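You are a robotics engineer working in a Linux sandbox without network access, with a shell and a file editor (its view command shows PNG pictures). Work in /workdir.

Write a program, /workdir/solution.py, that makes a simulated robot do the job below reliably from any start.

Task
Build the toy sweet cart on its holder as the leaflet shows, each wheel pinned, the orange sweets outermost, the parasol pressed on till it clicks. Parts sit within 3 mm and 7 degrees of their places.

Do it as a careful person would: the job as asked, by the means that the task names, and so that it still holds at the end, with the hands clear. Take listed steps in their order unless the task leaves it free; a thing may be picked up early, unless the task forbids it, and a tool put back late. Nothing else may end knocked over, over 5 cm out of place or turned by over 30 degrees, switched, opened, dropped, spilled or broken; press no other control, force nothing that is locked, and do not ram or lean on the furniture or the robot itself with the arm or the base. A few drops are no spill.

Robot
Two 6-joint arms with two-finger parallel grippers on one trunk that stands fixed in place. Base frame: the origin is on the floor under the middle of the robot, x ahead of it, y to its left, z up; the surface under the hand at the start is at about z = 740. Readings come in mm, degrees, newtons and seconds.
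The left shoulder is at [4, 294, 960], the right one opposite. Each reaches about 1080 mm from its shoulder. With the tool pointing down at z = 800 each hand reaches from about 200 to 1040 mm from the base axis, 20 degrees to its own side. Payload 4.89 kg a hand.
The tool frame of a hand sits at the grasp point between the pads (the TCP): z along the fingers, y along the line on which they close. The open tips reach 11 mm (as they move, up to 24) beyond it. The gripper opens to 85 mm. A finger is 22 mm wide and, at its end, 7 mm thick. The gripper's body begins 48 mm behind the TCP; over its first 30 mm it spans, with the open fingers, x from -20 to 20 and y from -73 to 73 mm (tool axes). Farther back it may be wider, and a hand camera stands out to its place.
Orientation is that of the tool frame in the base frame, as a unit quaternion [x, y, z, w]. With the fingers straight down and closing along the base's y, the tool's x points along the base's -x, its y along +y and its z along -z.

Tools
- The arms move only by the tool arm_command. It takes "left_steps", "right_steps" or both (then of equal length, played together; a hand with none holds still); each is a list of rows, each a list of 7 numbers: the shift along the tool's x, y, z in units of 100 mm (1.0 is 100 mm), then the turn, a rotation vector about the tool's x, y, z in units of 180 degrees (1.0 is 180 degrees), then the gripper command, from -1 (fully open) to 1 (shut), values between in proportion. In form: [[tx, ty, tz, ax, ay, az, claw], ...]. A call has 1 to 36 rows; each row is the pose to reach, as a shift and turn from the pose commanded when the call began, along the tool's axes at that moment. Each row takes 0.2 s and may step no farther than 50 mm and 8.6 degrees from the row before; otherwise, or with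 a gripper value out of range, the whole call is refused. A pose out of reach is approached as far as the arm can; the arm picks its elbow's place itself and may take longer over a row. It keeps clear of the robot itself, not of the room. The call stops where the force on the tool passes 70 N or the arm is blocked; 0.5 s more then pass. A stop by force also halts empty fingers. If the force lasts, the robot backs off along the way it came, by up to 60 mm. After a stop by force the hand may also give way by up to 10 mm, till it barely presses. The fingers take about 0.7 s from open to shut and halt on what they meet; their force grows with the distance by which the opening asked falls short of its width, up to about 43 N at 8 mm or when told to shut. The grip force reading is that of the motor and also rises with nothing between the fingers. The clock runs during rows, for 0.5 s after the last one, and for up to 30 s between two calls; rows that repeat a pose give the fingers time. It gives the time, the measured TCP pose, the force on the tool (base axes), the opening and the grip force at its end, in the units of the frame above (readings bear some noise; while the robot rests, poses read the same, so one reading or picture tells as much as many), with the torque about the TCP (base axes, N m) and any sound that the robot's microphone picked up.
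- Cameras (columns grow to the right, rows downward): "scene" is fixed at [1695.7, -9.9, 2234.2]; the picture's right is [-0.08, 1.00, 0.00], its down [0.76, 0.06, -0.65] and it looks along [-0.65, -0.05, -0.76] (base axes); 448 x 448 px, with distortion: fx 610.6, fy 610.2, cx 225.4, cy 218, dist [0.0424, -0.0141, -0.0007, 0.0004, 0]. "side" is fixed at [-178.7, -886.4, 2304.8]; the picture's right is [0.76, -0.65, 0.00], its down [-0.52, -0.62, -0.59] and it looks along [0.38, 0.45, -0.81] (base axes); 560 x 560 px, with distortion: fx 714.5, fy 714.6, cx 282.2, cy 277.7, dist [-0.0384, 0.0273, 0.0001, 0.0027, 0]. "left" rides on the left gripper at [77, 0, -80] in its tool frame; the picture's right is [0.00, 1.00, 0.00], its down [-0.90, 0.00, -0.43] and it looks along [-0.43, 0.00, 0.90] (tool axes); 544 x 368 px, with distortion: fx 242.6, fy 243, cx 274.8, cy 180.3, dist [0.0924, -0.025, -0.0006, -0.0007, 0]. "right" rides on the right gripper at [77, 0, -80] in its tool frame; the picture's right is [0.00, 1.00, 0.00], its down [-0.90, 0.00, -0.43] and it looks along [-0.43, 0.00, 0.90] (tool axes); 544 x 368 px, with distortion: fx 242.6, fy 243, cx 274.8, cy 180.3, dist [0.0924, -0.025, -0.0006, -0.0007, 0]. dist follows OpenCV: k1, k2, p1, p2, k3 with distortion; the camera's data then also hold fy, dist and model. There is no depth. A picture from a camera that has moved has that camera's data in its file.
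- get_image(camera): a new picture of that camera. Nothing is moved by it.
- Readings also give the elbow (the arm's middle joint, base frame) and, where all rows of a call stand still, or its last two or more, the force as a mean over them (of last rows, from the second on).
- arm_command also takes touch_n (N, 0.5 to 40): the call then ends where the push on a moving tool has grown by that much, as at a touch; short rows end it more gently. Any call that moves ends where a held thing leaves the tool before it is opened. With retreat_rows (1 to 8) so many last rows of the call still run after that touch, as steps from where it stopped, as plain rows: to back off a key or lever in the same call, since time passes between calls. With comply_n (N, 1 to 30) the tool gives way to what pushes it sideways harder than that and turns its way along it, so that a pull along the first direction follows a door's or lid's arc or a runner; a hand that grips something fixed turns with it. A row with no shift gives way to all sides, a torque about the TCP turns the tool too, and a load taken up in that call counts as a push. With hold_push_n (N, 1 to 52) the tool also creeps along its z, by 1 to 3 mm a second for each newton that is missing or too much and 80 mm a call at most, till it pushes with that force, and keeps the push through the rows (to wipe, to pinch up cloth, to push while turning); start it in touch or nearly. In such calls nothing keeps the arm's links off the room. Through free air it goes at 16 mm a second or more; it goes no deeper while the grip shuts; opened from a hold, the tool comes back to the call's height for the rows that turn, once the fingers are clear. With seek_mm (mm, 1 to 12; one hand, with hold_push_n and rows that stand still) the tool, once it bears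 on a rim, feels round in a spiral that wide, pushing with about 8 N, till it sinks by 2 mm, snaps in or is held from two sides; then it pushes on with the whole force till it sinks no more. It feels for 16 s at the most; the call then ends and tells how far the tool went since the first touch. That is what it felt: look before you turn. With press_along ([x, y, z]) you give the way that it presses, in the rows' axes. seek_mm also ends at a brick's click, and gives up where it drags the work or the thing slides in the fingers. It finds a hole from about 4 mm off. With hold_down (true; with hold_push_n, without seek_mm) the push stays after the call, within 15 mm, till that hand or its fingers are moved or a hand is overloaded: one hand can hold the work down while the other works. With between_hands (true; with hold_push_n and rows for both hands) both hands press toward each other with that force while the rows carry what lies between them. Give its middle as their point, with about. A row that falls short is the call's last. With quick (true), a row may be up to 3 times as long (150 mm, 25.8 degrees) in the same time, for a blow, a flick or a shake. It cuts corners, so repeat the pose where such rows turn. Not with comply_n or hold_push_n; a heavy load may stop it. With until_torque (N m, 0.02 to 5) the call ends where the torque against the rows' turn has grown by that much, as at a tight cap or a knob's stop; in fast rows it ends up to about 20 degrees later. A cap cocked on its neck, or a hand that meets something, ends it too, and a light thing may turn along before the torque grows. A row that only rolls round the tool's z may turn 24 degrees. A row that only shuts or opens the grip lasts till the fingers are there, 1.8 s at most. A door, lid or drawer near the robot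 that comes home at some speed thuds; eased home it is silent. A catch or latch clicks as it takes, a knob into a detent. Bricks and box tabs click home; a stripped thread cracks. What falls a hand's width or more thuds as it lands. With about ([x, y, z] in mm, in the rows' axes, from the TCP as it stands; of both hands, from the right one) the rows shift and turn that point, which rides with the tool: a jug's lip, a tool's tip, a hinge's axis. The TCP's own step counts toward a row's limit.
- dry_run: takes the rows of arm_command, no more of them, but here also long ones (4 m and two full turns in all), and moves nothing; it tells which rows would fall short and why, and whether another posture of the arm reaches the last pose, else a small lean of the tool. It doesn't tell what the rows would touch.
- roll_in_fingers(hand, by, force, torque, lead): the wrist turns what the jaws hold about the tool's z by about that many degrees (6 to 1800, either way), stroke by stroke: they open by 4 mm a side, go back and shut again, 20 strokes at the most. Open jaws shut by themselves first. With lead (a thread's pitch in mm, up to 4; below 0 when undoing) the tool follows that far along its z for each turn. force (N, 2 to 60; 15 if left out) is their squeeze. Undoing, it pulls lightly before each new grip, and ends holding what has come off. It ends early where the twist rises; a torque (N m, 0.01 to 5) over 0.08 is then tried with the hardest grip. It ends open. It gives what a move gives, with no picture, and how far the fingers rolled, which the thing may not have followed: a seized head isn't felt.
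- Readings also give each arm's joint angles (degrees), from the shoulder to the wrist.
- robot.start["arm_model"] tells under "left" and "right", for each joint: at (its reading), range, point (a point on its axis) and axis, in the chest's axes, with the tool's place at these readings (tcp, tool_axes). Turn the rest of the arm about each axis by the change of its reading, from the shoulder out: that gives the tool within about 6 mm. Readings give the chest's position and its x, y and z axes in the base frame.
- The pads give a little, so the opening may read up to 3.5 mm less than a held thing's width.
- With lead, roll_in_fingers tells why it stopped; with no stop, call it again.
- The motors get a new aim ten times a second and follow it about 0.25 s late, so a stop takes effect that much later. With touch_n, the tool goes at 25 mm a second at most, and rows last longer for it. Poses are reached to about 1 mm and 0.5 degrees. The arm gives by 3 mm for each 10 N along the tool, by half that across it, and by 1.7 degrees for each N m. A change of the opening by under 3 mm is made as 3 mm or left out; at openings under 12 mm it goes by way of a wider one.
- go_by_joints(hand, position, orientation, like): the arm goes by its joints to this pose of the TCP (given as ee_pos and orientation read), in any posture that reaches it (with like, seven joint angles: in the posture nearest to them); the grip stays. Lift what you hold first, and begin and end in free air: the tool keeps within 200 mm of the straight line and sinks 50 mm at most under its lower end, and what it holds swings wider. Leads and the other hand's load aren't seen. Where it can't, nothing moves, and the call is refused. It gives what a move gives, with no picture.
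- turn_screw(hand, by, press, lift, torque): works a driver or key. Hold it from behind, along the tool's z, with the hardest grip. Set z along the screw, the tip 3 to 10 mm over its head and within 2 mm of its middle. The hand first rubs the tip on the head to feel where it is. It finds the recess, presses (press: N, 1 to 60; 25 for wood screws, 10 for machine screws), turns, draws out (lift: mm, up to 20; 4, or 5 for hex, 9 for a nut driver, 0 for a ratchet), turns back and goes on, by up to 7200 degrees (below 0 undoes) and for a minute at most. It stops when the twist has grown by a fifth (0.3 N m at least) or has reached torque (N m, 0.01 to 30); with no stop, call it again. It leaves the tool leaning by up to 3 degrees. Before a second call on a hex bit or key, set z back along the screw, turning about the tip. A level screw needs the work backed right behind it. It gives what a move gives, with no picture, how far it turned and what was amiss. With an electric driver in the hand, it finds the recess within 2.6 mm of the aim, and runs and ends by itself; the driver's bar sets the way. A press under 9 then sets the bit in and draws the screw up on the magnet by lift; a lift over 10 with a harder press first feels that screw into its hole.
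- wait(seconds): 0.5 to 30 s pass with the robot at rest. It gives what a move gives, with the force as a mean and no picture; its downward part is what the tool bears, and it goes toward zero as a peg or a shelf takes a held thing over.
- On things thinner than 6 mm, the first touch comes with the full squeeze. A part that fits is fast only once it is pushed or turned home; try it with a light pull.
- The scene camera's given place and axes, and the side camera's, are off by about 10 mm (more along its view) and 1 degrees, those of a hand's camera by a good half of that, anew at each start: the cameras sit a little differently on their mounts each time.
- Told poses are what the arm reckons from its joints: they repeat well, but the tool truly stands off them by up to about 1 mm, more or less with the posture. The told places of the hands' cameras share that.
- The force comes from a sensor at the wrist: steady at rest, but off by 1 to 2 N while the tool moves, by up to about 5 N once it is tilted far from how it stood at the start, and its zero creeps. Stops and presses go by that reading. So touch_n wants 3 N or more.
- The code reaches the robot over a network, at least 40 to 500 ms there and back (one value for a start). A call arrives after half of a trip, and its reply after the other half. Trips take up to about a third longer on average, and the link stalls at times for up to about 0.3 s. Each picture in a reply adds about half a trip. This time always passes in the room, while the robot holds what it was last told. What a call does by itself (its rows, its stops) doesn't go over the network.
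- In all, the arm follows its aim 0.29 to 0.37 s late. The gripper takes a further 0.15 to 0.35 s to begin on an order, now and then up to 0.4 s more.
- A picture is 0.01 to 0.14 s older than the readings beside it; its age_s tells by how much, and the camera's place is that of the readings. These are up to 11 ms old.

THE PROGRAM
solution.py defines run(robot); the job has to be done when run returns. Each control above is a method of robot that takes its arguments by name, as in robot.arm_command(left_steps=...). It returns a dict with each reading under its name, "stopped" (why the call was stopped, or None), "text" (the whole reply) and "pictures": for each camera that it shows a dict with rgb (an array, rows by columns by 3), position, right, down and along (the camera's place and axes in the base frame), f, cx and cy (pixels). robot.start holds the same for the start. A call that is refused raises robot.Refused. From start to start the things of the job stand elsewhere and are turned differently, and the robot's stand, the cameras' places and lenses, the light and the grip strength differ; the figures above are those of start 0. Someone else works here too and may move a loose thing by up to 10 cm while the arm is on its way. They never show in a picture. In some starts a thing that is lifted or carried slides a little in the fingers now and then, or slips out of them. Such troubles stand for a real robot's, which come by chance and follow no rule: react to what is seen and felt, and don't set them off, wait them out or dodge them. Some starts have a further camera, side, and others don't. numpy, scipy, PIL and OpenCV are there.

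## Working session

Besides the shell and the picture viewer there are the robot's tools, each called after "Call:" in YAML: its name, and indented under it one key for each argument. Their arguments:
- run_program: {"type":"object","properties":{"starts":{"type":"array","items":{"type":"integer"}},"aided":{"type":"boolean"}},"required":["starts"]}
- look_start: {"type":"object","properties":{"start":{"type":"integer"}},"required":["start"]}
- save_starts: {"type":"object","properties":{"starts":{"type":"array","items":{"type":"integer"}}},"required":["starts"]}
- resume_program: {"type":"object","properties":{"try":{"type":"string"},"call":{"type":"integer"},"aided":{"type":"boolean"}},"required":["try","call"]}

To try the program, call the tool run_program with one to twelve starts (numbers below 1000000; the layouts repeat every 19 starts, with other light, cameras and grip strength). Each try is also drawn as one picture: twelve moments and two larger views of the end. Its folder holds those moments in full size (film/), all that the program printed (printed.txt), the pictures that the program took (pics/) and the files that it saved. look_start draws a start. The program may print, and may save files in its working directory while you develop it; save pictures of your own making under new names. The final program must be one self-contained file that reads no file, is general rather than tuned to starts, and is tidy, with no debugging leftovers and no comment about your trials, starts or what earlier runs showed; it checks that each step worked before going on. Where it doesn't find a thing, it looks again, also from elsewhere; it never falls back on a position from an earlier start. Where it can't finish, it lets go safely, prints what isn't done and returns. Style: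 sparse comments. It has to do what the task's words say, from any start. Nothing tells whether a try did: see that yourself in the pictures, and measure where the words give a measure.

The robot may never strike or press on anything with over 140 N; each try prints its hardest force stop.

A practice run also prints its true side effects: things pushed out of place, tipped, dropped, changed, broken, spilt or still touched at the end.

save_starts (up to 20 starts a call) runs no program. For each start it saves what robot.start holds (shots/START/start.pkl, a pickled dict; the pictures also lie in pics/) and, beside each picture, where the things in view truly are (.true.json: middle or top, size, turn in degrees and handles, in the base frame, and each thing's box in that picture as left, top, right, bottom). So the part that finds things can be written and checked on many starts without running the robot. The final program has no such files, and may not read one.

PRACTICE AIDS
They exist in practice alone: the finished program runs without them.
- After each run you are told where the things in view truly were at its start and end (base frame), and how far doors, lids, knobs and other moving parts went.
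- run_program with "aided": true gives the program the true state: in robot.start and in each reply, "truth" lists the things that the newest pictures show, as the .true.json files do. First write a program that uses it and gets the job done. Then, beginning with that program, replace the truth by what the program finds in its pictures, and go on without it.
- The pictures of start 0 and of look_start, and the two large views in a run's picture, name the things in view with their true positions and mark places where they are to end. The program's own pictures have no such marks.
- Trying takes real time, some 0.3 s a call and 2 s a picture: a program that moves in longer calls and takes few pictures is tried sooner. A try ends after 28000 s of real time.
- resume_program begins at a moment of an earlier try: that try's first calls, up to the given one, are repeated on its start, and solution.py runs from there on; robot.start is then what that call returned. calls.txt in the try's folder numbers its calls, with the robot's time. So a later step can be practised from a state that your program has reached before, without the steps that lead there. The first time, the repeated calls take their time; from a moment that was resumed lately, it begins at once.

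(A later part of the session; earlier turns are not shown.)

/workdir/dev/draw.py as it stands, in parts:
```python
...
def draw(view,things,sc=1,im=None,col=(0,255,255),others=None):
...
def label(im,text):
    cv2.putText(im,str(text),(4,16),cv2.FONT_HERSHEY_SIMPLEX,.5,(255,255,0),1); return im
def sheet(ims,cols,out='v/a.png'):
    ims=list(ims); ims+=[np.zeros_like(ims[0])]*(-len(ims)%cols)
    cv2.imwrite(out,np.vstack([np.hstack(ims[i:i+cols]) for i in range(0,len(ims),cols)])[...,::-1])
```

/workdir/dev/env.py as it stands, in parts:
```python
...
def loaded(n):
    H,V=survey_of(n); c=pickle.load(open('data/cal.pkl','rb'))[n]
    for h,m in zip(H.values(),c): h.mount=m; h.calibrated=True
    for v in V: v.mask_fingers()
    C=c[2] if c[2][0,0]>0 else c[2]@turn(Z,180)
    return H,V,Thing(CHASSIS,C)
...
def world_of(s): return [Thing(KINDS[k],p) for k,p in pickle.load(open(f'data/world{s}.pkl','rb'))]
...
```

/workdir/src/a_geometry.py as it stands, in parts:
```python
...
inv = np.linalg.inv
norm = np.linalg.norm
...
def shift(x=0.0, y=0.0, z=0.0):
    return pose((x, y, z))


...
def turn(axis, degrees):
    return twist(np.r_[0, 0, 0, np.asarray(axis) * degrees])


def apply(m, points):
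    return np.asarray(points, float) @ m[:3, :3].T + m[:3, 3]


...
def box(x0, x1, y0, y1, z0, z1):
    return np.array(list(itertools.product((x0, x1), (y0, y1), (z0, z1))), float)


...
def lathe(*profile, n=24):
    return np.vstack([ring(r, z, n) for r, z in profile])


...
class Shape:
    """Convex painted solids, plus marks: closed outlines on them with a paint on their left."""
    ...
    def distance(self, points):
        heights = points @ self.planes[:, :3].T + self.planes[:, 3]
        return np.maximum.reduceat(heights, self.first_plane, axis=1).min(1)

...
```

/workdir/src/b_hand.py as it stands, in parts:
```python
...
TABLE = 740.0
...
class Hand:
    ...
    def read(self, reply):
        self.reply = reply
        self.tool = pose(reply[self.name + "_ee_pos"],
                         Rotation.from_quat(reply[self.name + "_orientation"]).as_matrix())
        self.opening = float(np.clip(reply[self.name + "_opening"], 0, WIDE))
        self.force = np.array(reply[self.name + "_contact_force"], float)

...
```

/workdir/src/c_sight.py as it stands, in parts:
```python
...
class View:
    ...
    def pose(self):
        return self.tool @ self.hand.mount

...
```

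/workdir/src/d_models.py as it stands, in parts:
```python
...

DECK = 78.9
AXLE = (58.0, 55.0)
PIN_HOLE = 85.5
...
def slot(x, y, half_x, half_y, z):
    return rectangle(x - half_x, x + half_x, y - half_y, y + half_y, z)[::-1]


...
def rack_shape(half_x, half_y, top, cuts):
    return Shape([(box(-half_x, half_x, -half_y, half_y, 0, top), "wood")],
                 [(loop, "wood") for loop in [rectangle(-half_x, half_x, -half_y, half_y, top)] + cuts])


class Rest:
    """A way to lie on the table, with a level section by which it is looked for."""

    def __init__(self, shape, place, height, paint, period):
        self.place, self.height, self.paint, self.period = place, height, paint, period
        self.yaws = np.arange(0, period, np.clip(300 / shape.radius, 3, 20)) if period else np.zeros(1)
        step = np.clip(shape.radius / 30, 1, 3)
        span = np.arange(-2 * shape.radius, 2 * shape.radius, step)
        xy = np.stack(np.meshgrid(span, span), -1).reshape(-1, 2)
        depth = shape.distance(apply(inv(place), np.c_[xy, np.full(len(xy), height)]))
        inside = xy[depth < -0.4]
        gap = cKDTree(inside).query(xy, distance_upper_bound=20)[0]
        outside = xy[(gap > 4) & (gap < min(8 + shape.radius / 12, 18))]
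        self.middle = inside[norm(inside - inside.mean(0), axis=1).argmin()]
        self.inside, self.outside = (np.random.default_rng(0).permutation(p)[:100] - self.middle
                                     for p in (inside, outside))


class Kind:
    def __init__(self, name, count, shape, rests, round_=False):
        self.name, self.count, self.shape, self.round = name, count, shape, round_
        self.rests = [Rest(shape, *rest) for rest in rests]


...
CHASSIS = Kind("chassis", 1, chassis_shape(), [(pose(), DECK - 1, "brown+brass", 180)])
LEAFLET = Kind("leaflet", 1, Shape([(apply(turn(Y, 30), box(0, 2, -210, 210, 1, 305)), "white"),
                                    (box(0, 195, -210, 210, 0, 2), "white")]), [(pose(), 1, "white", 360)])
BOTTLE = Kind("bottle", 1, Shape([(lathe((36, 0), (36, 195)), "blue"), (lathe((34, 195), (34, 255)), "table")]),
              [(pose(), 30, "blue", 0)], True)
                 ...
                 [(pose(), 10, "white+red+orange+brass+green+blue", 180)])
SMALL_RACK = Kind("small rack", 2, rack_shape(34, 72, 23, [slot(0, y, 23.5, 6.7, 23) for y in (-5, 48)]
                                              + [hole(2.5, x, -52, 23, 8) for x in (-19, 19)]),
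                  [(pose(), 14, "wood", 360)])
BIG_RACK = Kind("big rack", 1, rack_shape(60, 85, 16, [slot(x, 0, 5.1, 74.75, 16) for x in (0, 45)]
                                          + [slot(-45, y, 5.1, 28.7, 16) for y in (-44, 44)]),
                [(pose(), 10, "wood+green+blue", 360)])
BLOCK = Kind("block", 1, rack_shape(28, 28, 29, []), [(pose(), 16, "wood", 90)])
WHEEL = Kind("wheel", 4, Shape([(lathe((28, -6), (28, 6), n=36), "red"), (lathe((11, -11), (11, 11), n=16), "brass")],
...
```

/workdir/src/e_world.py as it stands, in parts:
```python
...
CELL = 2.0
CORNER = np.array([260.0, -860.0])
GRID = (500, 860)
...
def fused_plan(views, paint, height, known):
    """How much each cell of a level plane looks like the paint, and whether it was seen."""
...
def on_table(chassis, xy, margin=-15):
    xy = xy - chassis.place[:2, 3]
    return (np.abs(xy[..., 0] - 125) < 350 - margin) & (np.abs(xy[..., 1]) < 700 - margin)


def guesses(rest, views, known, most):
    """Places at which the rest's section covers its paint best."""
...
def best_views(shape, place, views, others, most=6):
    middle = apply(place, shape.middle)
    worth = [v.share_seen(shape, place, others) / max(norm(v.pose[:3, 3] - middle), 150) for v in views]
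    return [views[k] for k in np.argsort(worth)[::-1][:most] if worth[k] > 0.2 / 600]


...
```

```bash
cd /workdir; cat src/e_world.py dev/env.py dev/draw.py dev/survey0.py dev/t_find.py dev/build.py
```

```text
# ---------------------------------------------------------------- finding things

CELL = 2.0
CORNER = np.array([260.0, -860.0])
GRID = (500, 860)
ON_TABLE = (30, 30, 0.3, 0.2, 0.2, 30)


def plan_view(view, image, height):
    """The picture as it falls on a level plane; rows run along y."""
    cells = np.array([[CELL, 0, CORNER[0]], [0, CELL, CORNER[1]], [0, 0, TABLE + height], [0, 0, 1]])
    to_picture = view.lens @ (inv(view.pose) @ cells)[:3]
    plan = cv2.warpPerspective(image, to_picture, GRID, flags=cv2.INTER_LINEAR | cv2.WARP_INVERSE_MAP)
    depth = to_picture[2, 2] + to_picture[2, 0] * np.arange(GRID[0]) + to_picture[2, 1] * np.arange(GRID[1])[:, None]
    return plan * ((depth > 30) & (depth < 700))


def fused_plan(views, paint, height, known):
    """How much each cell of a level plane looks like the paint, and whether it was seen."""
    total, weights = np.zeros((2, *GRID[::-1]), np.float32)
    for view in views:
        cover, to_camera = np.zeros(view.free.shape, np.uint8), inv(view.pose)
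        for thing in known:
            points = apply(thing.place, thing.shape.points)
            above = points[:, 2] > TABLE + height - 3
            points[:, 2] = np.maximum(points[:, 2], TABLE + height - 3)
            points = apply(to_camera, points)
            for span in thing.shape.solids:
                if above[span].any():
                    view.paint_over(cover, points[span])
        open_ = (view.free & (cover == 0)).astype(np.float32)
        total += plan_view(view, view.like(paint) * open_, height)
        weights += plan_view(view, open_, height)
    return total / np.maximum(weights, 0.05), weights > 0.05


def on_table(chassis, xy, margin=-15):
    xy = xy - chassis.place[:2, 3]
    return (np.abs(xy[..., 0] - 125) < 350 - margin) & (np.abs(xy[..., 1]) < 700 - margin)


def guesses(rest, views, known, most):
    """Places at which the rest's section covers its paint best."""
    plan, seen = fused_plan(views, rest.paint, rest.height, known)
    stride = 1 if len(rest.yaws) < 20 else 2
    cells = np.argwhere(cv2.blur(plan, (3, 3))[::stride, ::stride] > 0.3)[:, ::-1] * stride
    for chassis in (t for t in known if t.kind is CHASSIS):
        cells = cells[on_table(chassis, CORNER + cells * CELL)]
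    if len(cells) == 0:
        return []
    cells = cells[::len(cells) // 6000 + 1]
    plan = np.pad(np.where(seen, plan ** 2, 0.3), 150, constant_values=0.3)
    flat, scores = (cells + 150) @ (1, plan.shape[1]), []
    for yaw in rest.yaws:
        inside, outside = (plan.ravel()[flat[:, None] + np.round(p @ turn(Z, yaw)[:2, :2].T / CELL).astype(int)
                                        @ (1, plan.shape[1])].mean(1) for p in (rest.inside, rest.outside))
        scores.append(inside - 0.7 * outside)
    scores, found = np.array(scores), []
    size = norm(rest.inside, axis=1).max()
    while len(found) < most and scores.max() > 0.1:
        k, n = np.unravel_index(scores.argmax(), scores.shape)
        found.append([shift(*(CORNER + cells[n] * CELL), TABLE) @ turn(Z, rest.yaws[k] + flip)
                      @ shift(*-rest.middle) @ rest.place for flip in (0, 180)[:1 + (rest.period == 360)]])
        alike = np.abs((rest.yaws - rest.yaws[k] + 90) % 180 - 90) < 35
        scores[:, norm(cells - cells[n], axis=1) * CELL < max(0.6 * size, 10)] *= np.where(alike, 0, 0.8)[:, None]
    return sum(found, [])


def best_views(shape, place, views, others, most=6):
    middle = apply(place, shape.middle)
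    worth = [v.share_seen(shape, place, others) / max(norm(v.pose[:3, 3] - middle), 150) for v in views]
    return [views[k] for k in np.argsort(worth)[::-1][:most] if worth[k] > 0.2 / 600]


def overlap(a, b):
    """The share of the smaller thing that lies within the other."""
    if norm(a.centre - b.centre) > a.shape.radius + b.shape.radius:
        return 0
    a, b = sorted((a, b), key=lambda t: t.shape.radius)
    return (b.shape.distance(apply(inv(b.place) @ a.place, a.shape.core)) < 0).mean()


def nested(holder, part):
    return (holder.kind, part.kind) in NESTS or (part.kind, holder.kind) in NESTS


def search(kind, views, known, wanted, least=0.5):
    """Up to so many things of a kind that are not among the known ones."""
    places = [p for rest in kind.rests for p in guesses(rest, views, known, 2 * wanted + 3)]
    places += [t.place @ nest for t in known for nest in NESTS.get((t.kind, kind), ())]
    fits = []
    for place in places:
        fit = Fit(kind.shape, place, best_views(kind.shape, place, views, known), ON_TABLE,
                  (8, 5, 3) if kind.shape.radius > 45 else (4, 3), others=known)
        if fit.score > least / 2:
            fits.append(fit.refine((2, 1.5)))
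    found = []
    for fit in sorted(fits, key=lambda f: -f.score):
        thing = Thing(kind, fit.place)
        thing.score, thing.seen = fit.score, fit.seen
        if len(found) < wanted and fit.score > least and all(
                overlap(thing, other) < 0.05 for other in known + found if not nested(other, thing)):
            found.append(thing)
    return found


def calibrate(hand, views, chassis):
    """Finds how the camera sits on the hand from views of the chassis. True if they agree."""
    sights, x, rough = [], np.zeros(12), chassis.place
    spreads = np.array([6, 6, 10, 0.8, 0.8, 0.8, 30, 30, 0.6, 0.08, 0.08, 10])
    frame = pose(chassis.centre)
    level = shift(*rough[:2, 3], TABLE) @ turn(Z, heading(rough[:3, 0]))

    def misfit(x):
        mount, place = MOUNT @ twist(x[:6]), level @ twist(x[6:])
        return np.concatenate([x / spreads] + [weight @ untwist(inv(frame) @ view.tool @ mount @ seen @ inv(place) @ frame)
                                               for view, seen, weight in sights])

    for view in views:
        best = None
        for dx, dy in itertools.product((0, -9, 9), repeat=2):
            fit = Fit(chassis.shape, moved(chassis.place, (dx, dy, 0)), [view], (20, 20, 20, 2, 2, 3), (7, 5, 3, 2, 1.5, 1.5))
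            best = fit if best is None or fit.score > best.score else best
            if best.score > 0.8:
                break
        if best.score > 0.6 and best.seen > 150:
            doubt = inv(best.information + best.prior) + np.diag(np.square([0.25] * 3 + [0.08] * 3))
            sights.append((view, inv(view.pose) @ best.place, np.linalg.cholesky(inv(doubt)).T))
            x = least_squares(misfit, x, loss="soft_l1", f_scale=2).x
            hand.mount, chassis.place = MOUNT @ twist(x[:6]), level @ twist(x[6:])
    hand.calibrated = len(sights) >= 5 and np.abs(misfit(x)[12:]).mean() < 2
    hand.dbg = x, np.abs(misfit(x)[12:]).mean(), np.abs(misfit(x)[12:]).max(), len(sights)
    return hand.calibrated
import glob,pickle,json,time,os,sys
os.chdir('/workdir'); sys.path.insert(0,'/workdir')
for _f in sorted(glob.glob('/workdir/src/*.py')): exec(compile(open(_f).read(),_f,'exec'),globals())
np.set_printoptions(suppress=True,precision=2,linewidth=200)
class Fake:
    def __init__(s,start): s.start=start
def start_of(n): return pickle.load(open(f'shots/{n%19}/start.pkl','rb'))
exec(open('/workdir/dev/draw.py').read())
def survey_of(n):
    d=pickle.load(open(f'data/survey{n}.pkl','rb')); r=Fake(d['start']); H={k:Hand(r,k) for k in('left','right')}
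    V=[]
    for e in d['log']:
        h=H[e['hand']]; h.opening=e['opening']; v=View(e['pic'],h); v.tag=e['tag']; V.append(v)
    return H,V
def loaded(n):
    H,V=survey_of(n); c=pickle.load(open('data/cal.pkl','rb'))[n]
    for h,m in zip(H.values(),c): h.mount=m; h.calibrated=True
    for v in V: v.mask_fingers()
    C=c[2] if c[2][0,0]>0 else c[2]@turn(Z,180)
    return H,V,Thing(CHASSIS,C)
from util import truth as _truth
TN={'cart wheel':WHEEL,'brass linchpin':PIN,'long cart board':LONG,'short cart board':SHORT,'orange plaster sweet':ORANGE,'white plaster sweet':WHITE}
def true_parts(n):
    import re
    return [(TN[t['name']],np.array(t['centre']),t['yaw']) for t in _truth(n%19)[1] if t['name'] in TN and 'centre' in t]
KINDS={k.name:k for k in (CHASSIS,)+FIXTURES+PARTS}
def world_of(s): return [Thing(KINDS[k],p) for k,p in pickle.load(open(f'data/world{s}.pkl','rb'))]
def true_place(k,cen,yaw):
    if k is PIN: return pose(cen)@turn(Z,yaw)@turn(X,90)@shift(z=-2)
    if k is WHEEL: return pose(cen)@turn(Z,yaw)@(turn(Y,-90) if cen[2]>760 else pose())
    if k in(ORANGE,WHITE): return shift(cen[0],cen[1],TABLE)
    return shift(cen[0],cen[1],cen[2]-16)@turn(Z,yaw)
exec(open('/workdir/dev/dims.py').read())
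def picture_of(view,sc=1):
    im=np.clip(view.rgb*62,0,255).astype(np.uint8); im[~view.free]//=2
    return cv2.resize(im,None,fx=sc,fy=sc,interpolation=cv2.INTER_CUBIC)
def draw(view,things,sc=1,im=None,col=(0,255,255),others=None):
    if im is None: im=picture_of(view,sc)
    for t in things:
        oth=[o for o in (things if others is None else others) if o is not t]
        e=view.edges(t.shape,t.place,1,view.hiders(t.shape,t.place,oth),spacing=3/sc)
        if e is None: continue
        uv=((view.pixels(apply(inv(view.pose),e[0]))+.5)*sc).astype(int)
        im[uv[:,1],uv[:,0]]=col
    return im
def crop(view,things,centre,half,size=300,others=None):
    q=apply(inv(view.pose),centre); c=view.pixels(q[None])[0]; w=half/q[2]*view.f; sc=size/2/w
    A=np.array([[sc,0,size/2-c[0]*sc],[0,sc,size/2-c[1]*sc]]); im=cv2.warpAffine(picture_of(view),A,(size,size),flags=cv2.INTER_CUBIC)
    for t in things:
        oth=[o for o in (things if others is None else others) if o is not t]
        e=view.edges(t.shape,t.place,1,view.hiders(t.shape,t.place,oth),spacing=5/sc)
        if e is None: continue
        for p in view.pixels(apply(inv(view.pose),e[0]))@A[:,:2].T+A[:,2]:
            if (p>0).all() and (p<size-1).all(): im[int(p[1]+.5),int(p[0]+.5)]=(0,255,255)
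    return im
def label(im,text):
    cv2.putText(im,str(text),(4,16),cv2.FONT_HERSHEY_SIMPLEX,.5,(255,255,0),1); return im
def sheet(ims,cols,out='v/a.png'):
    ims=list(ims); ims+=[np.zeros_like(ims[0])]*(-len(ims)%cols)
    cv2.imwrite(out,np.vstack([np.hstack(ims[i:i+cols]) for i in range(0,len(ims),cols)])[...,::-1])
import pickle,time
def run(robot):
    t0=time.time()
    hands={n:Hand(robot,n) for n in('left','right')}
    log=[]
    def go(h,tool):
        L=h.line(h.tool,tool)
        if L is None: print('no line',h.name,tool[:3,3]); return False
        s=h.follow(L)
        if s: print('stopped',s)
        return True
    def shot(h,tag):
        pic=robot.get_image(camera=h.name)['pictures'][h.name]
        log.append(dict(pic=pic,hand=h.name,tag=tag,opening=h.opening,read=h.tool))
        v=View(pic,h); h.tool=v.tool
        return v
    park=lambda h: go(h,shift(400,h.side*520,1080)@DOWNWARD)
    park(hands['right'])
    cart=None
    for h in hands.values():
        s=h.side
        go(h,view_pose(np.array([640,s*30,790]),380,0,76)); V=[shot(h,'over')]
        f=find_chassis(V)
        if cart is None and (f is None or f.score<.6):
            for x in(540,740):
                go(h,view_pose(np.array([x,s*30,790]),380,0,76)); V.append(shot(h,'over'))
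            f=find_chassis(V)
        if cart is None: cart=f.place[:3,3]*(1,1,0)+(0,0,790); print('cart',cart,f.score)
        for x,d in((860,390),(650,320),(420,320)):
            if go(h,view_pose(np.array([x,s*320,740]),d,0,76)): shot(h,'table')
        for az,el,d in((90,78,230),(0,50,260),(-60,42,250),(-90,80,230),(-120,42,250),(-160,64,240)):
            if go(h,view_pose(cart,d,s*az,el)): shot(h,'cart')
        for y in(110,310,510):
            if go(h,view_pose(np.array([650,s*y,740]),350,-s*90,76)): shot(h,'table')
        if s>0: park(h)
    pickle.dump(dict(log=log,start={k:v for k,v in robot.start.items() if k!='pictures'}),open('survey.pkl','wb'))
    print('time',time.time()-t0,hands['right'].reply['clock'])
exec(open('/workdir/dev/env.py').read())
res={}
for s in eval(sys.argv[1]):
    H,V,cart=loaded(s); known=[cart]; T=true_parts(s); t0=time.time(); line=[]
    for kind in FIXTURES+PARTS:
        t=time.time(); f=search(kind,V,known,kind.count+1,least=.25)
        txt=[]
        for th in f:
            d=min([norm(c-th.centre) for k,c,y in T if k is kind],default=-1)
            txt.append('%.2f'%th.score+('' if d<3 else '(!%d)'%d))
        line.append(kind.name.replace(' ','')[:6]+' '+' '.join(txt[:kind.count])+' |'+' '.join(x[:4] for x in txt[kind.count:]))
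        known+=f[:kind.count]
    print(s,len(T),'; '.join(line),round(time.time()-t0,1))
    pickle.dump([(t.kind.name,t.place) for t in known],open(f'data/world{s}.pkl','wb'))
if len(sys.argv)>2: sheet([label(draw(V[i],known),i) for i in eval(sys.argv[2])],3)
import glob,sys
def source(extra=()):
    s=''.join(open(f).read() for f in sorted(glob.glob('/workdir/src/*.py')))
    for e in extra: s+='\n\n'+open(e).read()
    return s
if __name__=='__main__':
    open('/workdir/solution.py','w').write(source(sys.argv[1:]))
```

View /workdir/start0/pics/000_scene.png

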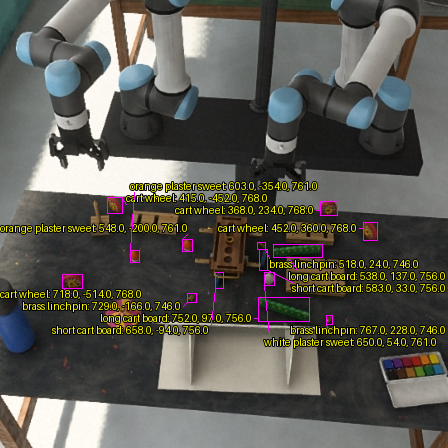

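```bash
cd /workdir; ls; ls v data runs | head -80; cat util.py; cat dev/dims.py; grep -n "def find_chassis" -A25 solution.py
```

```text
data
dev
ex
mont.py
pics
runs
shots
solution.py
src
start0
util.py
v
data:
cal.pkl
survey0.pkl
survey1.pkl
survey10.pkl
survey11.pkl
survey12.pkl
survey13.pkl
survey14.pkl
survey15.pkl
survey16.pkl
survey17.pkl
survey18.pkl
survey2.pkl
survey3.pkl
survey4.pkl
survey5.pkl
survey6.pkl
survey7.pkl
survey8.pkl
survey9.pkl
world0.pkl
world1.pkl
world10.pkl
world11.pkl
world12.pkl
world13.pkl
world14.pkl
world15.pkl
world16.pkl
world17.pkl
world18.pkl
world2.pkl
world3.pkl
world4.pkl
world5.pkl
world6.pkl
world7.pkl
world8.pkl
world9.pkl

runs:
002_start4
003_start0
004_start0
005_start0
005_start1
005_start2
005_start3
006_start10
006_start11
006_start4
006_start5
006_start6
006_start7
006_start8
006_start9
007_start12
007_start13
007_start14
007_start15
007_start16
007_start17
007_start18

v:
a.png
b.png
m0.png
m1.png
m2.png
o1.txt
o2.txt
import json,pickle
import numpy as np
def truth(s):
    st=pickle.load(open(f'shots/{s}/start.pkl','rb'))
    seen={}
    for c in st['pictures']:
        d=json.load(open(f'shots/{s}/pics/000_{c}.true.json'))
        for t in d['things']:
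            t=dict(t); t.pop('box',None)
            seen[(t['name'],tuple(t.get('centre',[])))]=t
    return st,[t for k,t in sorted(seen.items())]
def fit_dims(build,p,cases,free=(0,1,5),reaches=(6,4,3,2,1.5,1.5),prior=.05):
    """cases: list of (place, views, others)"""
    names=list(p); x=np.array(list(p.values()),float); mk=lambda x: build(type('P',(),dict(zip(names,x))))
    places=[c[0] for c in cases]; k=len(x); nf=len(free)
    for reach in reaches:
        sh=mk(x); D=[(mk(x+.05*np.eye(k)[i]).points-sh.points)/.05 for i in range(k)]
        rows=[];off=[];w=[]
        for n,(c,pl) in enumerate(zip(cases,places)):
            for v in c[1]:
                e=v.edges(sh,pl,reach,v.hiders(sh,pl,c[2]))
                if e is None: continue
                P,g,o,st=e; L=apply(inv(pl),P); gl=g@pl[:3,:3]
                i,j,t,_,_,_=sh.outline(inv(v.pose)@pl,v,.5); Q=sh.points[i]+(sh.points[j]-sh.points[i])*t[:,None]; m=cKDTree(Q).query(L)[1]
                J=np.zeros((len(o),k+nf*len(cases)))
                for a in range(k): J[:,a]=((D[a][i[m]]*(1-t[m,None])+D[a][j[m]]*t[m,None])*gl).sum(1)
                J[:,k+nf*n:k+nf*n+nf]=np.c_[g,np.radians(np.cross(P-pl[:3,3],g))][:,free]
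                rows.append(J); off.append(o); w.append(st)
        J=np.vstack(rows);o=np.concatenate(off);st=np.concatenate(w); d=np.zeros(J.shape[1])
        for it in range(6):
            W=st/(1+((o-J@d)/max(reach/3,.5))**2); d=np.linalg.solve((J.T*W)@J+np.eye(len(d))*prior,J.T@(W*o))
        x+=d[:k]
        for n in range(len(cases)):
            t=np.zeros(6); t[list(free)]=d[k+nf*n:k+nf*n+nf]; places[n]=pose(places[n][:3,3]+t[:3],twist(t)[:3,:3]@places[n][:3,:3])
    print({n:round(float(a),2) for n,a in zip(names,x)},'med',np.median(abs(o)).round(2),len(o))
    return mk(x),places
594:def find_chassis(views):
595-    fits = []
596-    for view in views:
597-        deck = (plan_view(view, view.like("brown") * view.free, DECK) > 0.5).astype(np.uint8)
598-        deck = cv2.morphologyEx(cv2.morphologyEx(deck, cv2.MORPH_CLOSE, np.ones((7, 7))), cv2.MORPH_OPEN, np.ones((17, 17)))
599-        for contour in cv2.findContours(deck, cv2.RETR_EXTERNAL, cv2.CHAIN_APPROX_SIMPLE)[0]:
600-            middle, size, angle = cv2.minAreaRect(contour)
601-            if 160 < max(size) * CELL < 260 and 75 < min(size) * CELL < 150:
602-                for yaw in np.array([0, 180]) + angle + 90 * (size[0] < size[1]):
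603-                    place = shift(*(CORNER + np.array(middle) * CELL), TABLE) @ turn(Z, yaw)
604-                    fits.append(Fit(CHASSIS, place, [view], (30, 30, 8, 1, 1, 20), (9, 7, 5, 3, 2, 1.5, 1.5)))
605-    return max(fits, key=lambda f: f.score * min(f.seen, 200), default=None)
606-
607-
608-import pickle,time
609-def run(robot):
610-    t0=time.time()
611-    hands={n:Hand(robot,n) for n in('left','right')}
612-    log=[]
613-    def go(h,tool):
614-        L=h.line(h.tool,tool)
615-        if L is None: print('no line',h.name,tool[:3,3]); return False
616-        s=h.follow(L)
617-        if s: print('stopped',s)
618-        return True
619-    def shot(h,tag):
```

```bash
cd /workdir; cat > /tmp/a.py <<'E'
exec(open('/workdir/dev/env.py').read())
H,V,cart=loaded(0); W=world_of(0)
sheet([label(draw(V[i],W),i) for i in (0,1,2,3,4,5,6,7,8)],3)
E
python3 /tmp/a.py
```

```text
(no output)
```

View /workdir/v/a.png

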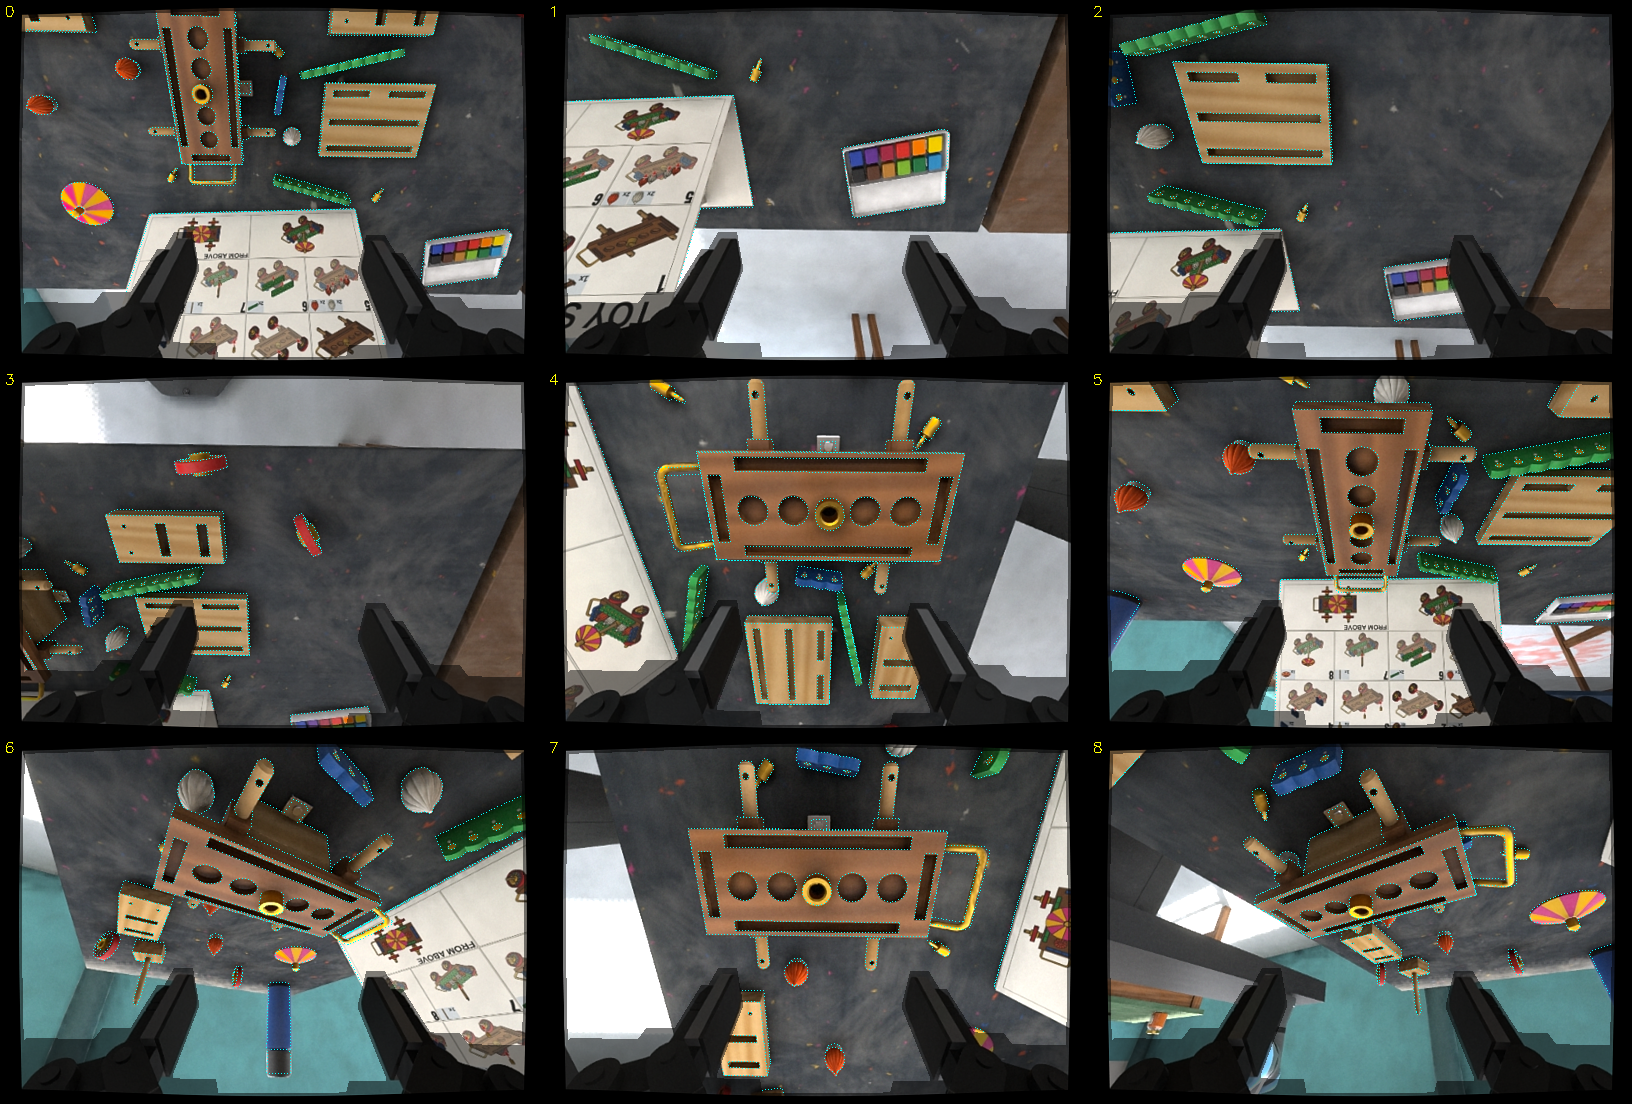

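```bash
cd /workdir; cat > /tmp/a.py <<'E'
exec(open('/workdir/dev/env.py').read())
ims=[]
for s in (2,16,10,4):
    H,V,cart=loaded(s)
    for paint,h in (('wood',22),('white',1),('white+red+orange+brass+green+blue',10)):
        p,seen=fused_plan(V,paint,h,[cart])
        im=np.dstack([p**2*255]*3).astype(np.uint8); im[~seen]=(0,0,80)
        ims.append(label(cv2.resize(np.ascontiguousarray(im.transpose(1,0,2)),None,fx=.6,fy=.6,interpolation=cv2.INTER_AREA),(s,paint[:8])))
sheet(ims,3)
E
python3 /tmp/a.py
```

```text
(no output)
```

View /workdir/v/a.png

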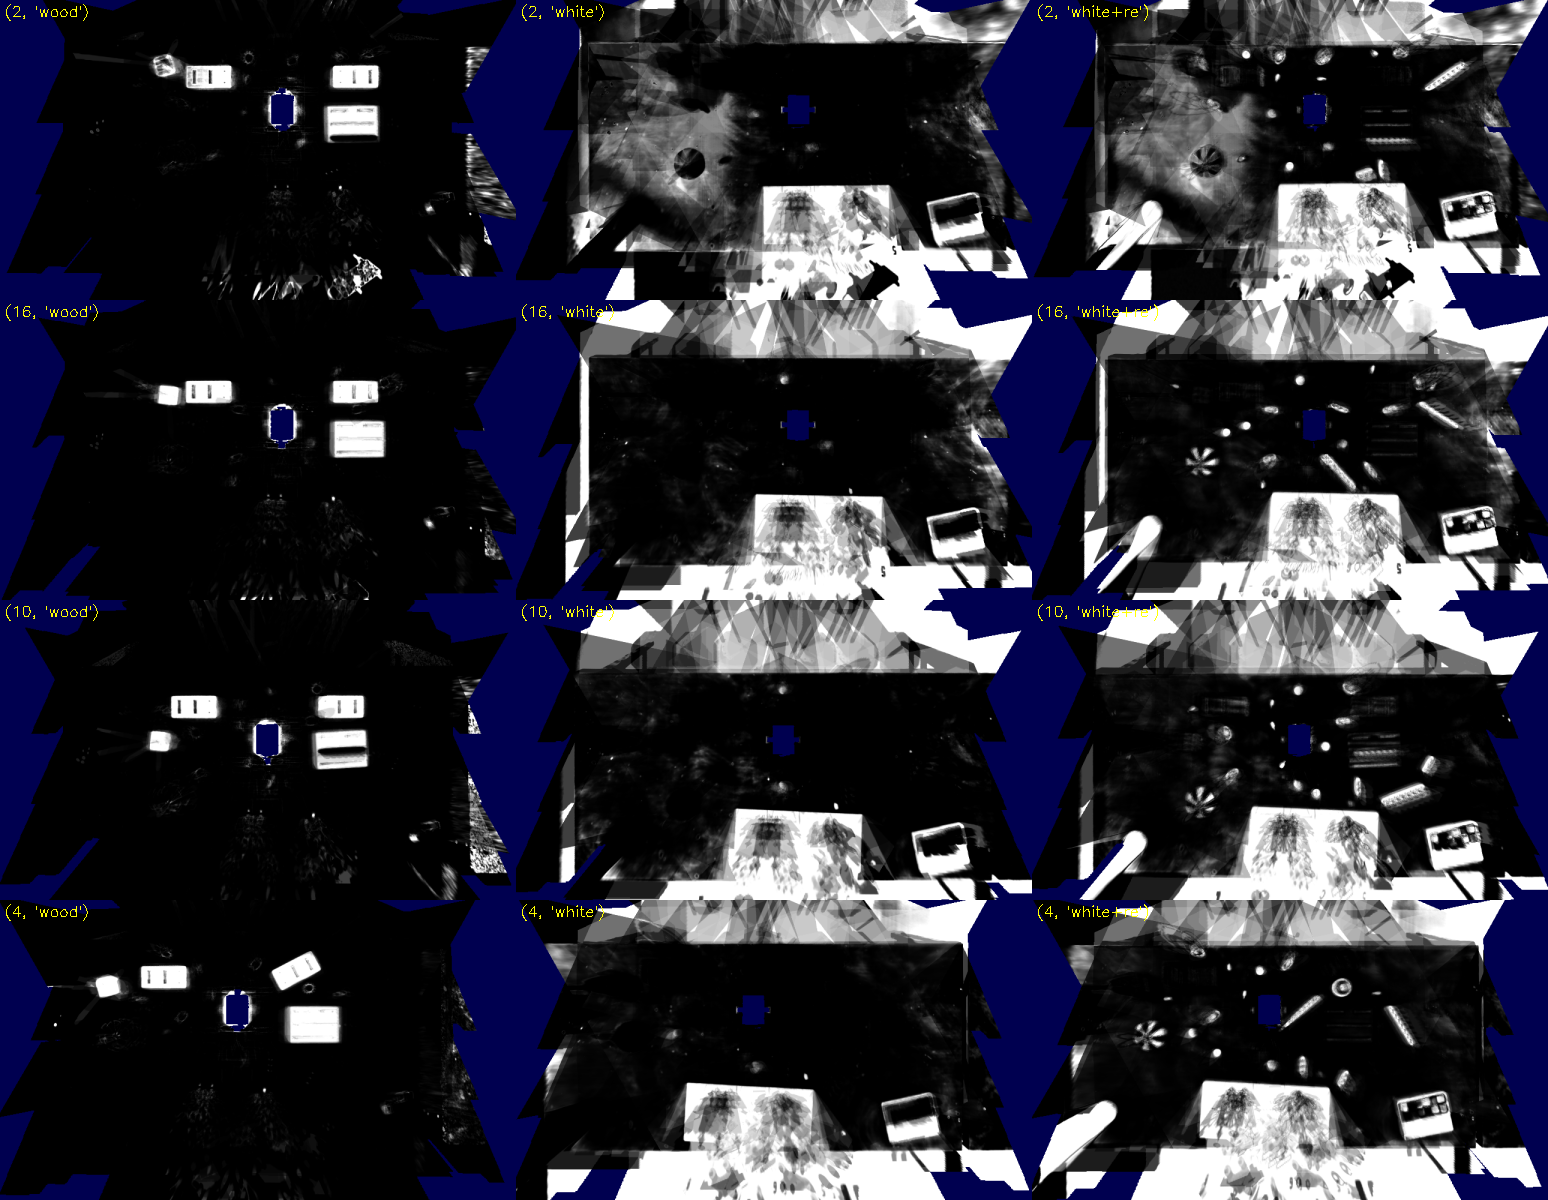

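```bash
cd /workdir; python3 - <<'E'
import re
s=open('src/d_models.py').read()
a=s.index('class Rest:'); b=s.index('class Kind:')
s=s[:a]+'''class Rest:
    """A way to lie on the table, with a level section by which it is looked for."""

    def __init__(self, shape, place, height, paint, period):
        self.place, self.height, self.paint, self.period = place, height, paint, period
        self.yaws = np.arange(0, period, np.clip(300 / shape.radius, 3, 20)) if period else np.zeros(1)
        rim = min(8 + shape.radius / 12, 18)
        span = np.arange(-int(shape.radius), int(shape.radius) + 1) * CELL
        xy = np.stack(np.meshgrid(span, span), -1).reshape(-1, 2)
        inside = xy[shape.distance(apply(inv(place), np.c_[xy, np.full(len(xy), height)])) < 0]
        self.middle = inside[norm(inside - inside.mean(0), axis=1).argmin()]
        self.size = norm(inside - self.middle, axis=1).max()
        span = np.arange(-int((self.size + rim) / CELL), int((self.size + rim) / CELL) + 1) * CELL
        gap = cKDTree(inside - self.middle).query(np.stack(np.meshgrid(span, span), -1), distance_upper_bound=rim)[0]
        inside, outside = gap < 0.1, (gap > 4) & (gap < rim)
        self.template = (inside / inside.sum() - 0.7 * outside / outside.sum()).astype(np.float32)


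'''+s[b:]
s=s.replace('DECK = 78.9\n','CELL = 2.0\nDECK = 78.9\n')
s=s.replace('''LEAFLET = Kind("leaflet", 1, Shape([(apply(turn(Y, 30), box(0, 2, -210, 210, 1, 305)), "white"),
                                    (box(0, 195, -210, 210, 0, 2), "white")]), [(pose(), 1, "white", 360)])
BOTTLE = Kind("bottle", 1, Shape([(lathe((36, 0), (36, 195)), "blue"), (lathe((34, 195), (34, 255)), "table")]),''',
'''LEAFLET = Kind("leaflet", 1, Shape([(apply(turn(Y, 28.8), box(0, 2, -210, 210, 1, 305)), "white"),
                                    (box(0, 193, -210, 210, 0, 2), "white")]), [(pose(), 1, "white", 180)])
BOTTLE = Kind("bottle", 1, Shape([(lathe((36, 0), (36, 190)), "blue"), (lathe((34, 190), (34, 265)), "table")]),''')
s=s.replace('[(pose(), 14, "wood", 360)]','[(pose(), 22, "wood", 360)]').replace('[(pose(), 10, "wood+green+blue", 360)]','[(pose(), 15, "wood+green+blue", 360)]').replace('[(pose(), 16, "wood", 90)]','[(pose(), 25, "wood+brass", 90)]')
s=s.replace('(pose(), 1, "white", 180)','(pose(), 1, "white", 360)')
s=s.replace('slot(0, y, 23.5, 6.7, 23)','slot(0, y, 23.6, 6.4, 23)').replace('rack_shape(28, 28, 29, [])','rack_shape(28.2, 28.2, 28.8, [])')
open('src/d_models.py','w').write(s)
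s=open('src/e_world.py').read()
s=s.replace('CELL = 2.0\n','')
a=s.index('def guesses('); b=s.index('def best_views(')
s=s[:a]+'''def guesses(rest, views, known, most):
    """Places at which the rest's section covers its paint best."""
    plan, seen = fused_plan(views, rest.paint, rest.height, known)
    for chassis in (t for t in known if t.kind is CHASSIS):
        seen &= on_table(chassis, CORNER + np.stack(np.meshgrid(*map(np.arange, GRID)), -1) * CELL)
    x, y, width, height = cv2.boundingRect((seen & (cv2.blur(plan, (3, 3)) > 0.3)).astype(np.uint8))
    if width == 0:
        return []
    half = len(rest.template) // 2
    plan = np.pad(np.where(seen, plan ** 2, np.float32(0.3)), half, constant_values=0.3)
    plan = plan[y:y + height + 2 * half, x:x + width + 2 * half]
    scores, yaws, found = np.zeros((height, width), np.float32), np.zeros((height, width)), []
    for yaw in rest.yaws:
        template = cv2.warpAffine(rest.template, cv2.getRotationMatrix2D((half, half), -yaw, 1), rest.template.shape)
        score = cv2.matchTemplate(plan, template, cv2.TM_CCORR)
        yaws[score > scores] = yaw
        scores = np.maximum(score, scores)
    while len(found) < most and scores.max() > 0.1:
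        cell = cv2.minMaxLoc(scores)[3]
        spot = shift(*(CORNER + np.add(cell, (x, y)) * CELL), TABLE) @ turn(Z, yaws[cell[::-1]])
        found.append([spot @ turn(Z, flip) @ shift(*-rest.middle) @ rest.place
                      for flip in (0, 180)[:1 + (rest.period == 360)]])
        cv2.circle(scores, cell, int(np.clip(0.6 * rest.size, 10, 30) / CELL), 0, -1)
    return sum(found, [])


'''+s[b:]
open('src/e_world.py','w').write(s)
E
(python3 dev/t_find.py "range(0,10)" > v/o1.txt &  python3 dev/t_find.py "range(10,19)" > v/o2.txt; wait); cat v/o1.txt v/o2.txt
```

```text
0 16 leafle 0.92 |; bottle 0.65 |; paintb 0.84 |; bigrac 0.93 |0.25; smallr 0.93 0.93 |; block 0.86 |; paraso 0.69 |; pole 0.71 |; wheel 0.80 0.75 0.66 0.61 |; longbo 0.74 0.68 |; shortb 0.72 0.68 |; orange 0.91 0.87 |; whites 0.96 0.88 |0.40; pin 0.85 0.84 0.81 0.79 | 17.3
1 16 leafle 0.93 |; bottle 0.52 |; paintb 0.71 |; bigrac 0.93 |; smallr 0.94 0.92 |; block 0.90 |; paraso 0.75 |; pole 0.81 |; wheel 0.81 0.80 0.78 0.76 |; longbo 0.80 0.74 |; shortb 0.72 0.67 |; orange 0.91 0.88 |; whites 0.96 0.95 |0.47; pin 0.85 0.85 0.82 0.75 | 16.4
2 16 leafle 0.85 |; bottle 0.89 |; paintb 0.65 |; bigrac 0.77 |; smallr 0.88 0.86 |; block 0.69 |; paraso  |; pole 0.80 |0.58; wheel 0.73 0.72 0.68 0.60 |; longbo 0.67 0.63 |; shortb 0.70 0.66 |0.26; orange 0.84 0.83 |; whites 0.90 0.85 |0.38; pin 0.78 0.75 0.75 0.69 | 15.6
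3 16 leafle 0.91 |; bottle 0.59 |; paintb 0.79 |; bigrac 0.93 |; smallr 0.90 0.89 |; block 0.84 |0.33; paraso 0.66 |; pole 0.72 |0.51; wheel 0.80 0.76 0.75 0.72 |; longbo 0.86 0.74(!17) |; shortb 0.73 0.69 |0.40; orange 0.86 0.86 |; whites 0.96 0.94 |0.49; pin 0.87 0.80 0.79 0.71 | 15.5
4 16 leafle 0.90 |; bottle 0.60 |; paintb 0.71 |; bigrac 0.92 |; smallr 0.91 0.90 |; block 0.84 |; paraso 0.67 |; pole 0.67 |; wheel 0.85 0.75 0.73 0.71 |; longbo 0.69 0.66 |; shortb 0.69 0.68 |; orange 0.87 0.81 |; whites 0.89 0.88 |0.51; pin 0.86 0.77 0.76 0.75 | 16.0
5 16 leafle 0.97 |; bottle 0.67 |; paintb 0.88 |; bigrac 0.93 |; smallr 0.90 |; block 0.88 |0.48; paraso 0.74 |; pole 0.82 |0.50; wheel 0.84 0.78 0.76 0.74 |; longbo 0.85 0.67 |; shortb 0.85 0.73 |0.27; orange 0.90 0.87 |; whites 0.96 0.84 |0.30; pin 0.86 0.84 0.81 0.76 | 16.3
6 16 leafle 0.93 |; bottle 0.52 |; paintb 0.77 |; bigrac 0.91 |; smallr 0.91 0.90 |; block 0.76 |; paraso 0.73 |; pole 0.67 |; wheel 0.63 0.62 0.61 0.57 |; longbo 0.76 0.73 |; shortb 0.70 0.63 |0.56; orange 0.87 0.79 |; whites 0.94 0.91 |0.30; pin 0.87 0.85 0.75 0.73 | 16.1
7 16 leafle 0.94 |; bottle 0.66 |0.35; paintb 0.70 |; bigrac 0.91 |; smallr 0.91 0.86 |; block 0.87 |; paraso 0.72 |; pole 0.70 |; wheel 0.83 0.80 0.75 0.71 |; longbo 0.65 0.64 |; shortb 0.65 0.63 |; orange 0.86 0.85 |; whites 0.97 0.95 |0.60; pin 0.80 0.76 0.74 0.73 | 16.3
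8 16 leafle 0.88 |; bottle 0.53 |; paintb 0.73 |; bigrac 0.92 |; smallr 0.88 0.87 |; block 0.83 |; paraso 0.69 |; pole 0.78 |; wheel 0.73 0.73 0.67 0.62 |; longbo 0.78 0.66 |; shortb 0.80 0.74 |; orange 0.92 0.91 |; whites 0.93 0.89 |0.39; pin 0.84 0.79 0.79 0.60 | 16.5
9 16 leafle 0.88 |; bottle 0.52 |; paintb 0.70 |; bigrac 0.92 |; smallr 0.93 0.87 |; block 0.84 |; paraso 0.67 |; pole 0.68 |; wheel 0.84 0.74 0.71 0.69 |; longbo 0.86 0.66 |; shortb 0.74 0.65 |; orange 0.84 0.77 |; whites 0.96 0.86 |0.46; pin 0.85 0.81 0.79 0.76 | 15.8
10 16 leafle 0.90 |; bottle 0.84 |; paintb 0.76 |; bigrac 0.82 |; smallr 0.87 0.84 |; block 0.84 |; paraso 0.58 |; pole 0.69 |0.66; wheel 0.74 0.70 0.66 0.62 |; longbo 0.76 0.62 |; shortb 0.67 0.66 |0.35; orange 0.89 0.86 |; whites 0.96 0.94 |0.54; pin 0.85 0.84 0.78 0.73 | 16.5
11 16 leafle 0.90 |; bottle 0.69 |0.53; paintb 0.73 |; bigrac 0.90 |0.26; smallr 0.91 0.89 |; block 0.82 |; paraso 0.69 |; pole 0.64 |0.63; wheel 0.77 0.77 0.70 0.62 |; longbo 0.77 0.69 |; shortb 0.69 0.69 |; orange 0.87 0.87 |; whites 0.94 0.91 |0.40; pin 0.87 0.81 0.75 0.70 | 16.8
12 16 leafle 0.87 |; bottle 0.69 |0.28; paintb 0.84 |; bigrac 0.68 |; smallr 0.93 0.92 |; block 0.87 |; paraso 0.65 |; pole 0.70 |; wheel 0.76 0.73 0.70 0.62 |; longbo 0.85 0.66 |; shortb 0.70 0.63 |; orange 0.90 0.84 |; whites 0.95 0.90 |0.49; pin 0.81 0.79 0.78 0.73 | 16.0
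13 16 leafle 0.93 |; bottle 0.67 |; paintb 0.88 |; bigrac 0.72 |0.27; smallr 0.91 0.90 |; block 0.84 |; paraso 0.71 |; pole 0.77 |0.57; wheel 0.79 0.74 0.74 0.68 |; longbo 0.83 0.67 |; shortb 0.73 0.70 |; orange 0.92 0.82 |; whites 0.95 0.91 |0.41; pin 0.82 0.80 0.79 0.77 | 15.7
14 16 leafle 0.97 |; bottle 0.48 |0.42; paintb 0.67 |; bigrac 0.94 |; smallr 0.93 0.92 |; block 0.85 |; paraso 0.71 |; pole 0.66 |0.48; wheel 0.71 0.69 0.66 0.62 |; longbo 0.78 0.70 |; shortb 0.68 0.63 |; orange 0.91 0.88 |; whites 0.93 0.88 |0.45; pin 0.87 0.82 0.79 0.67 | 16.2
15 16 leafle 0.92 |; bottle 0.90 |; paintb 0.83 |; bigrac 0.66 |; smallr 0.91 0.90 |; block 0.88 |; paraso 0.64 |; pole 0.70 |0.67; wheel 0.82 0.77 0.76 0.73 |; longbo 0.85 0.71 |; shortb 0.79 0.78 |0.41; orange 0.88 0.82 |; whites 0.98 0.92 |0.55; pin 0.87 0.84 0.83 0.79 | 14.9
16 16 leafle 0.87 |; bottle 0.54 |; paintb 0.69 |; bigrac 0.94 |; smallr 0.90 0.89 |; block 0.87 |; paraso 0.74 |; pole 0.66 |; wheel 0.75 0.74 0.72 0.70 |; longbo 0.84 0.66 |; shortb 0.71 0.65 |; orange 0.93 0.88 |; whites 0.98 0.91 |0.51; pin 0.83 0.81 0.81 0.80 | 15.7
17 16 leafle 0.87 |; bottle 0.48 |0.35; paintb 0.77 |; bigrac 0.86 |; smallr 0.93 0.92 |; block 0.83 |; paraso 0.71 |; pole 0.77 |; wheel 0.77 0.74 0.74 0.74 |; longbo 0.82 0.64 |; shortb 0.85 0.68 |; orange 0.85 0.77 |; whites 0.91 0.86 |0.43; pin 0.84 0.83 0.83 0.75 | 16.6
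18 16 leafle 0.86 |; bottle 0.62 |0.43; paintb 0.64 |; bigrac 0.71 |0.29; smallr 0.90 0.85 |; block 0.81 |; paraso 0.72 |; pole 0.68 |; wheel 0.71 0.70 0.68 0.64 |; longbo 0.65 0.38(!9) |; shortb 0.67 0.61 |0.45; orange 0.86 0.83 |; whites 0.94 0.86 |0.30; pin 0.78 0.76 0.75(!3) 0.65 | 16.0
```

```bash
cd /workdir; cat > /tmp/a.py <<'E'
exec(open('/workdir/dev/env.py').read())
ims=[]
for s,idx in ((2,(13,14,15)),(5,(0,3,16)),(18,(0,2,10))):
    H,V,cart=loaded(s); W=world_of(s)
    ims+=[label(draw(V[i],W),(s,i)) for i in idx]
sheet(ims,3)
E
python3 /tmp/a.py
```

```text
(no output)
```

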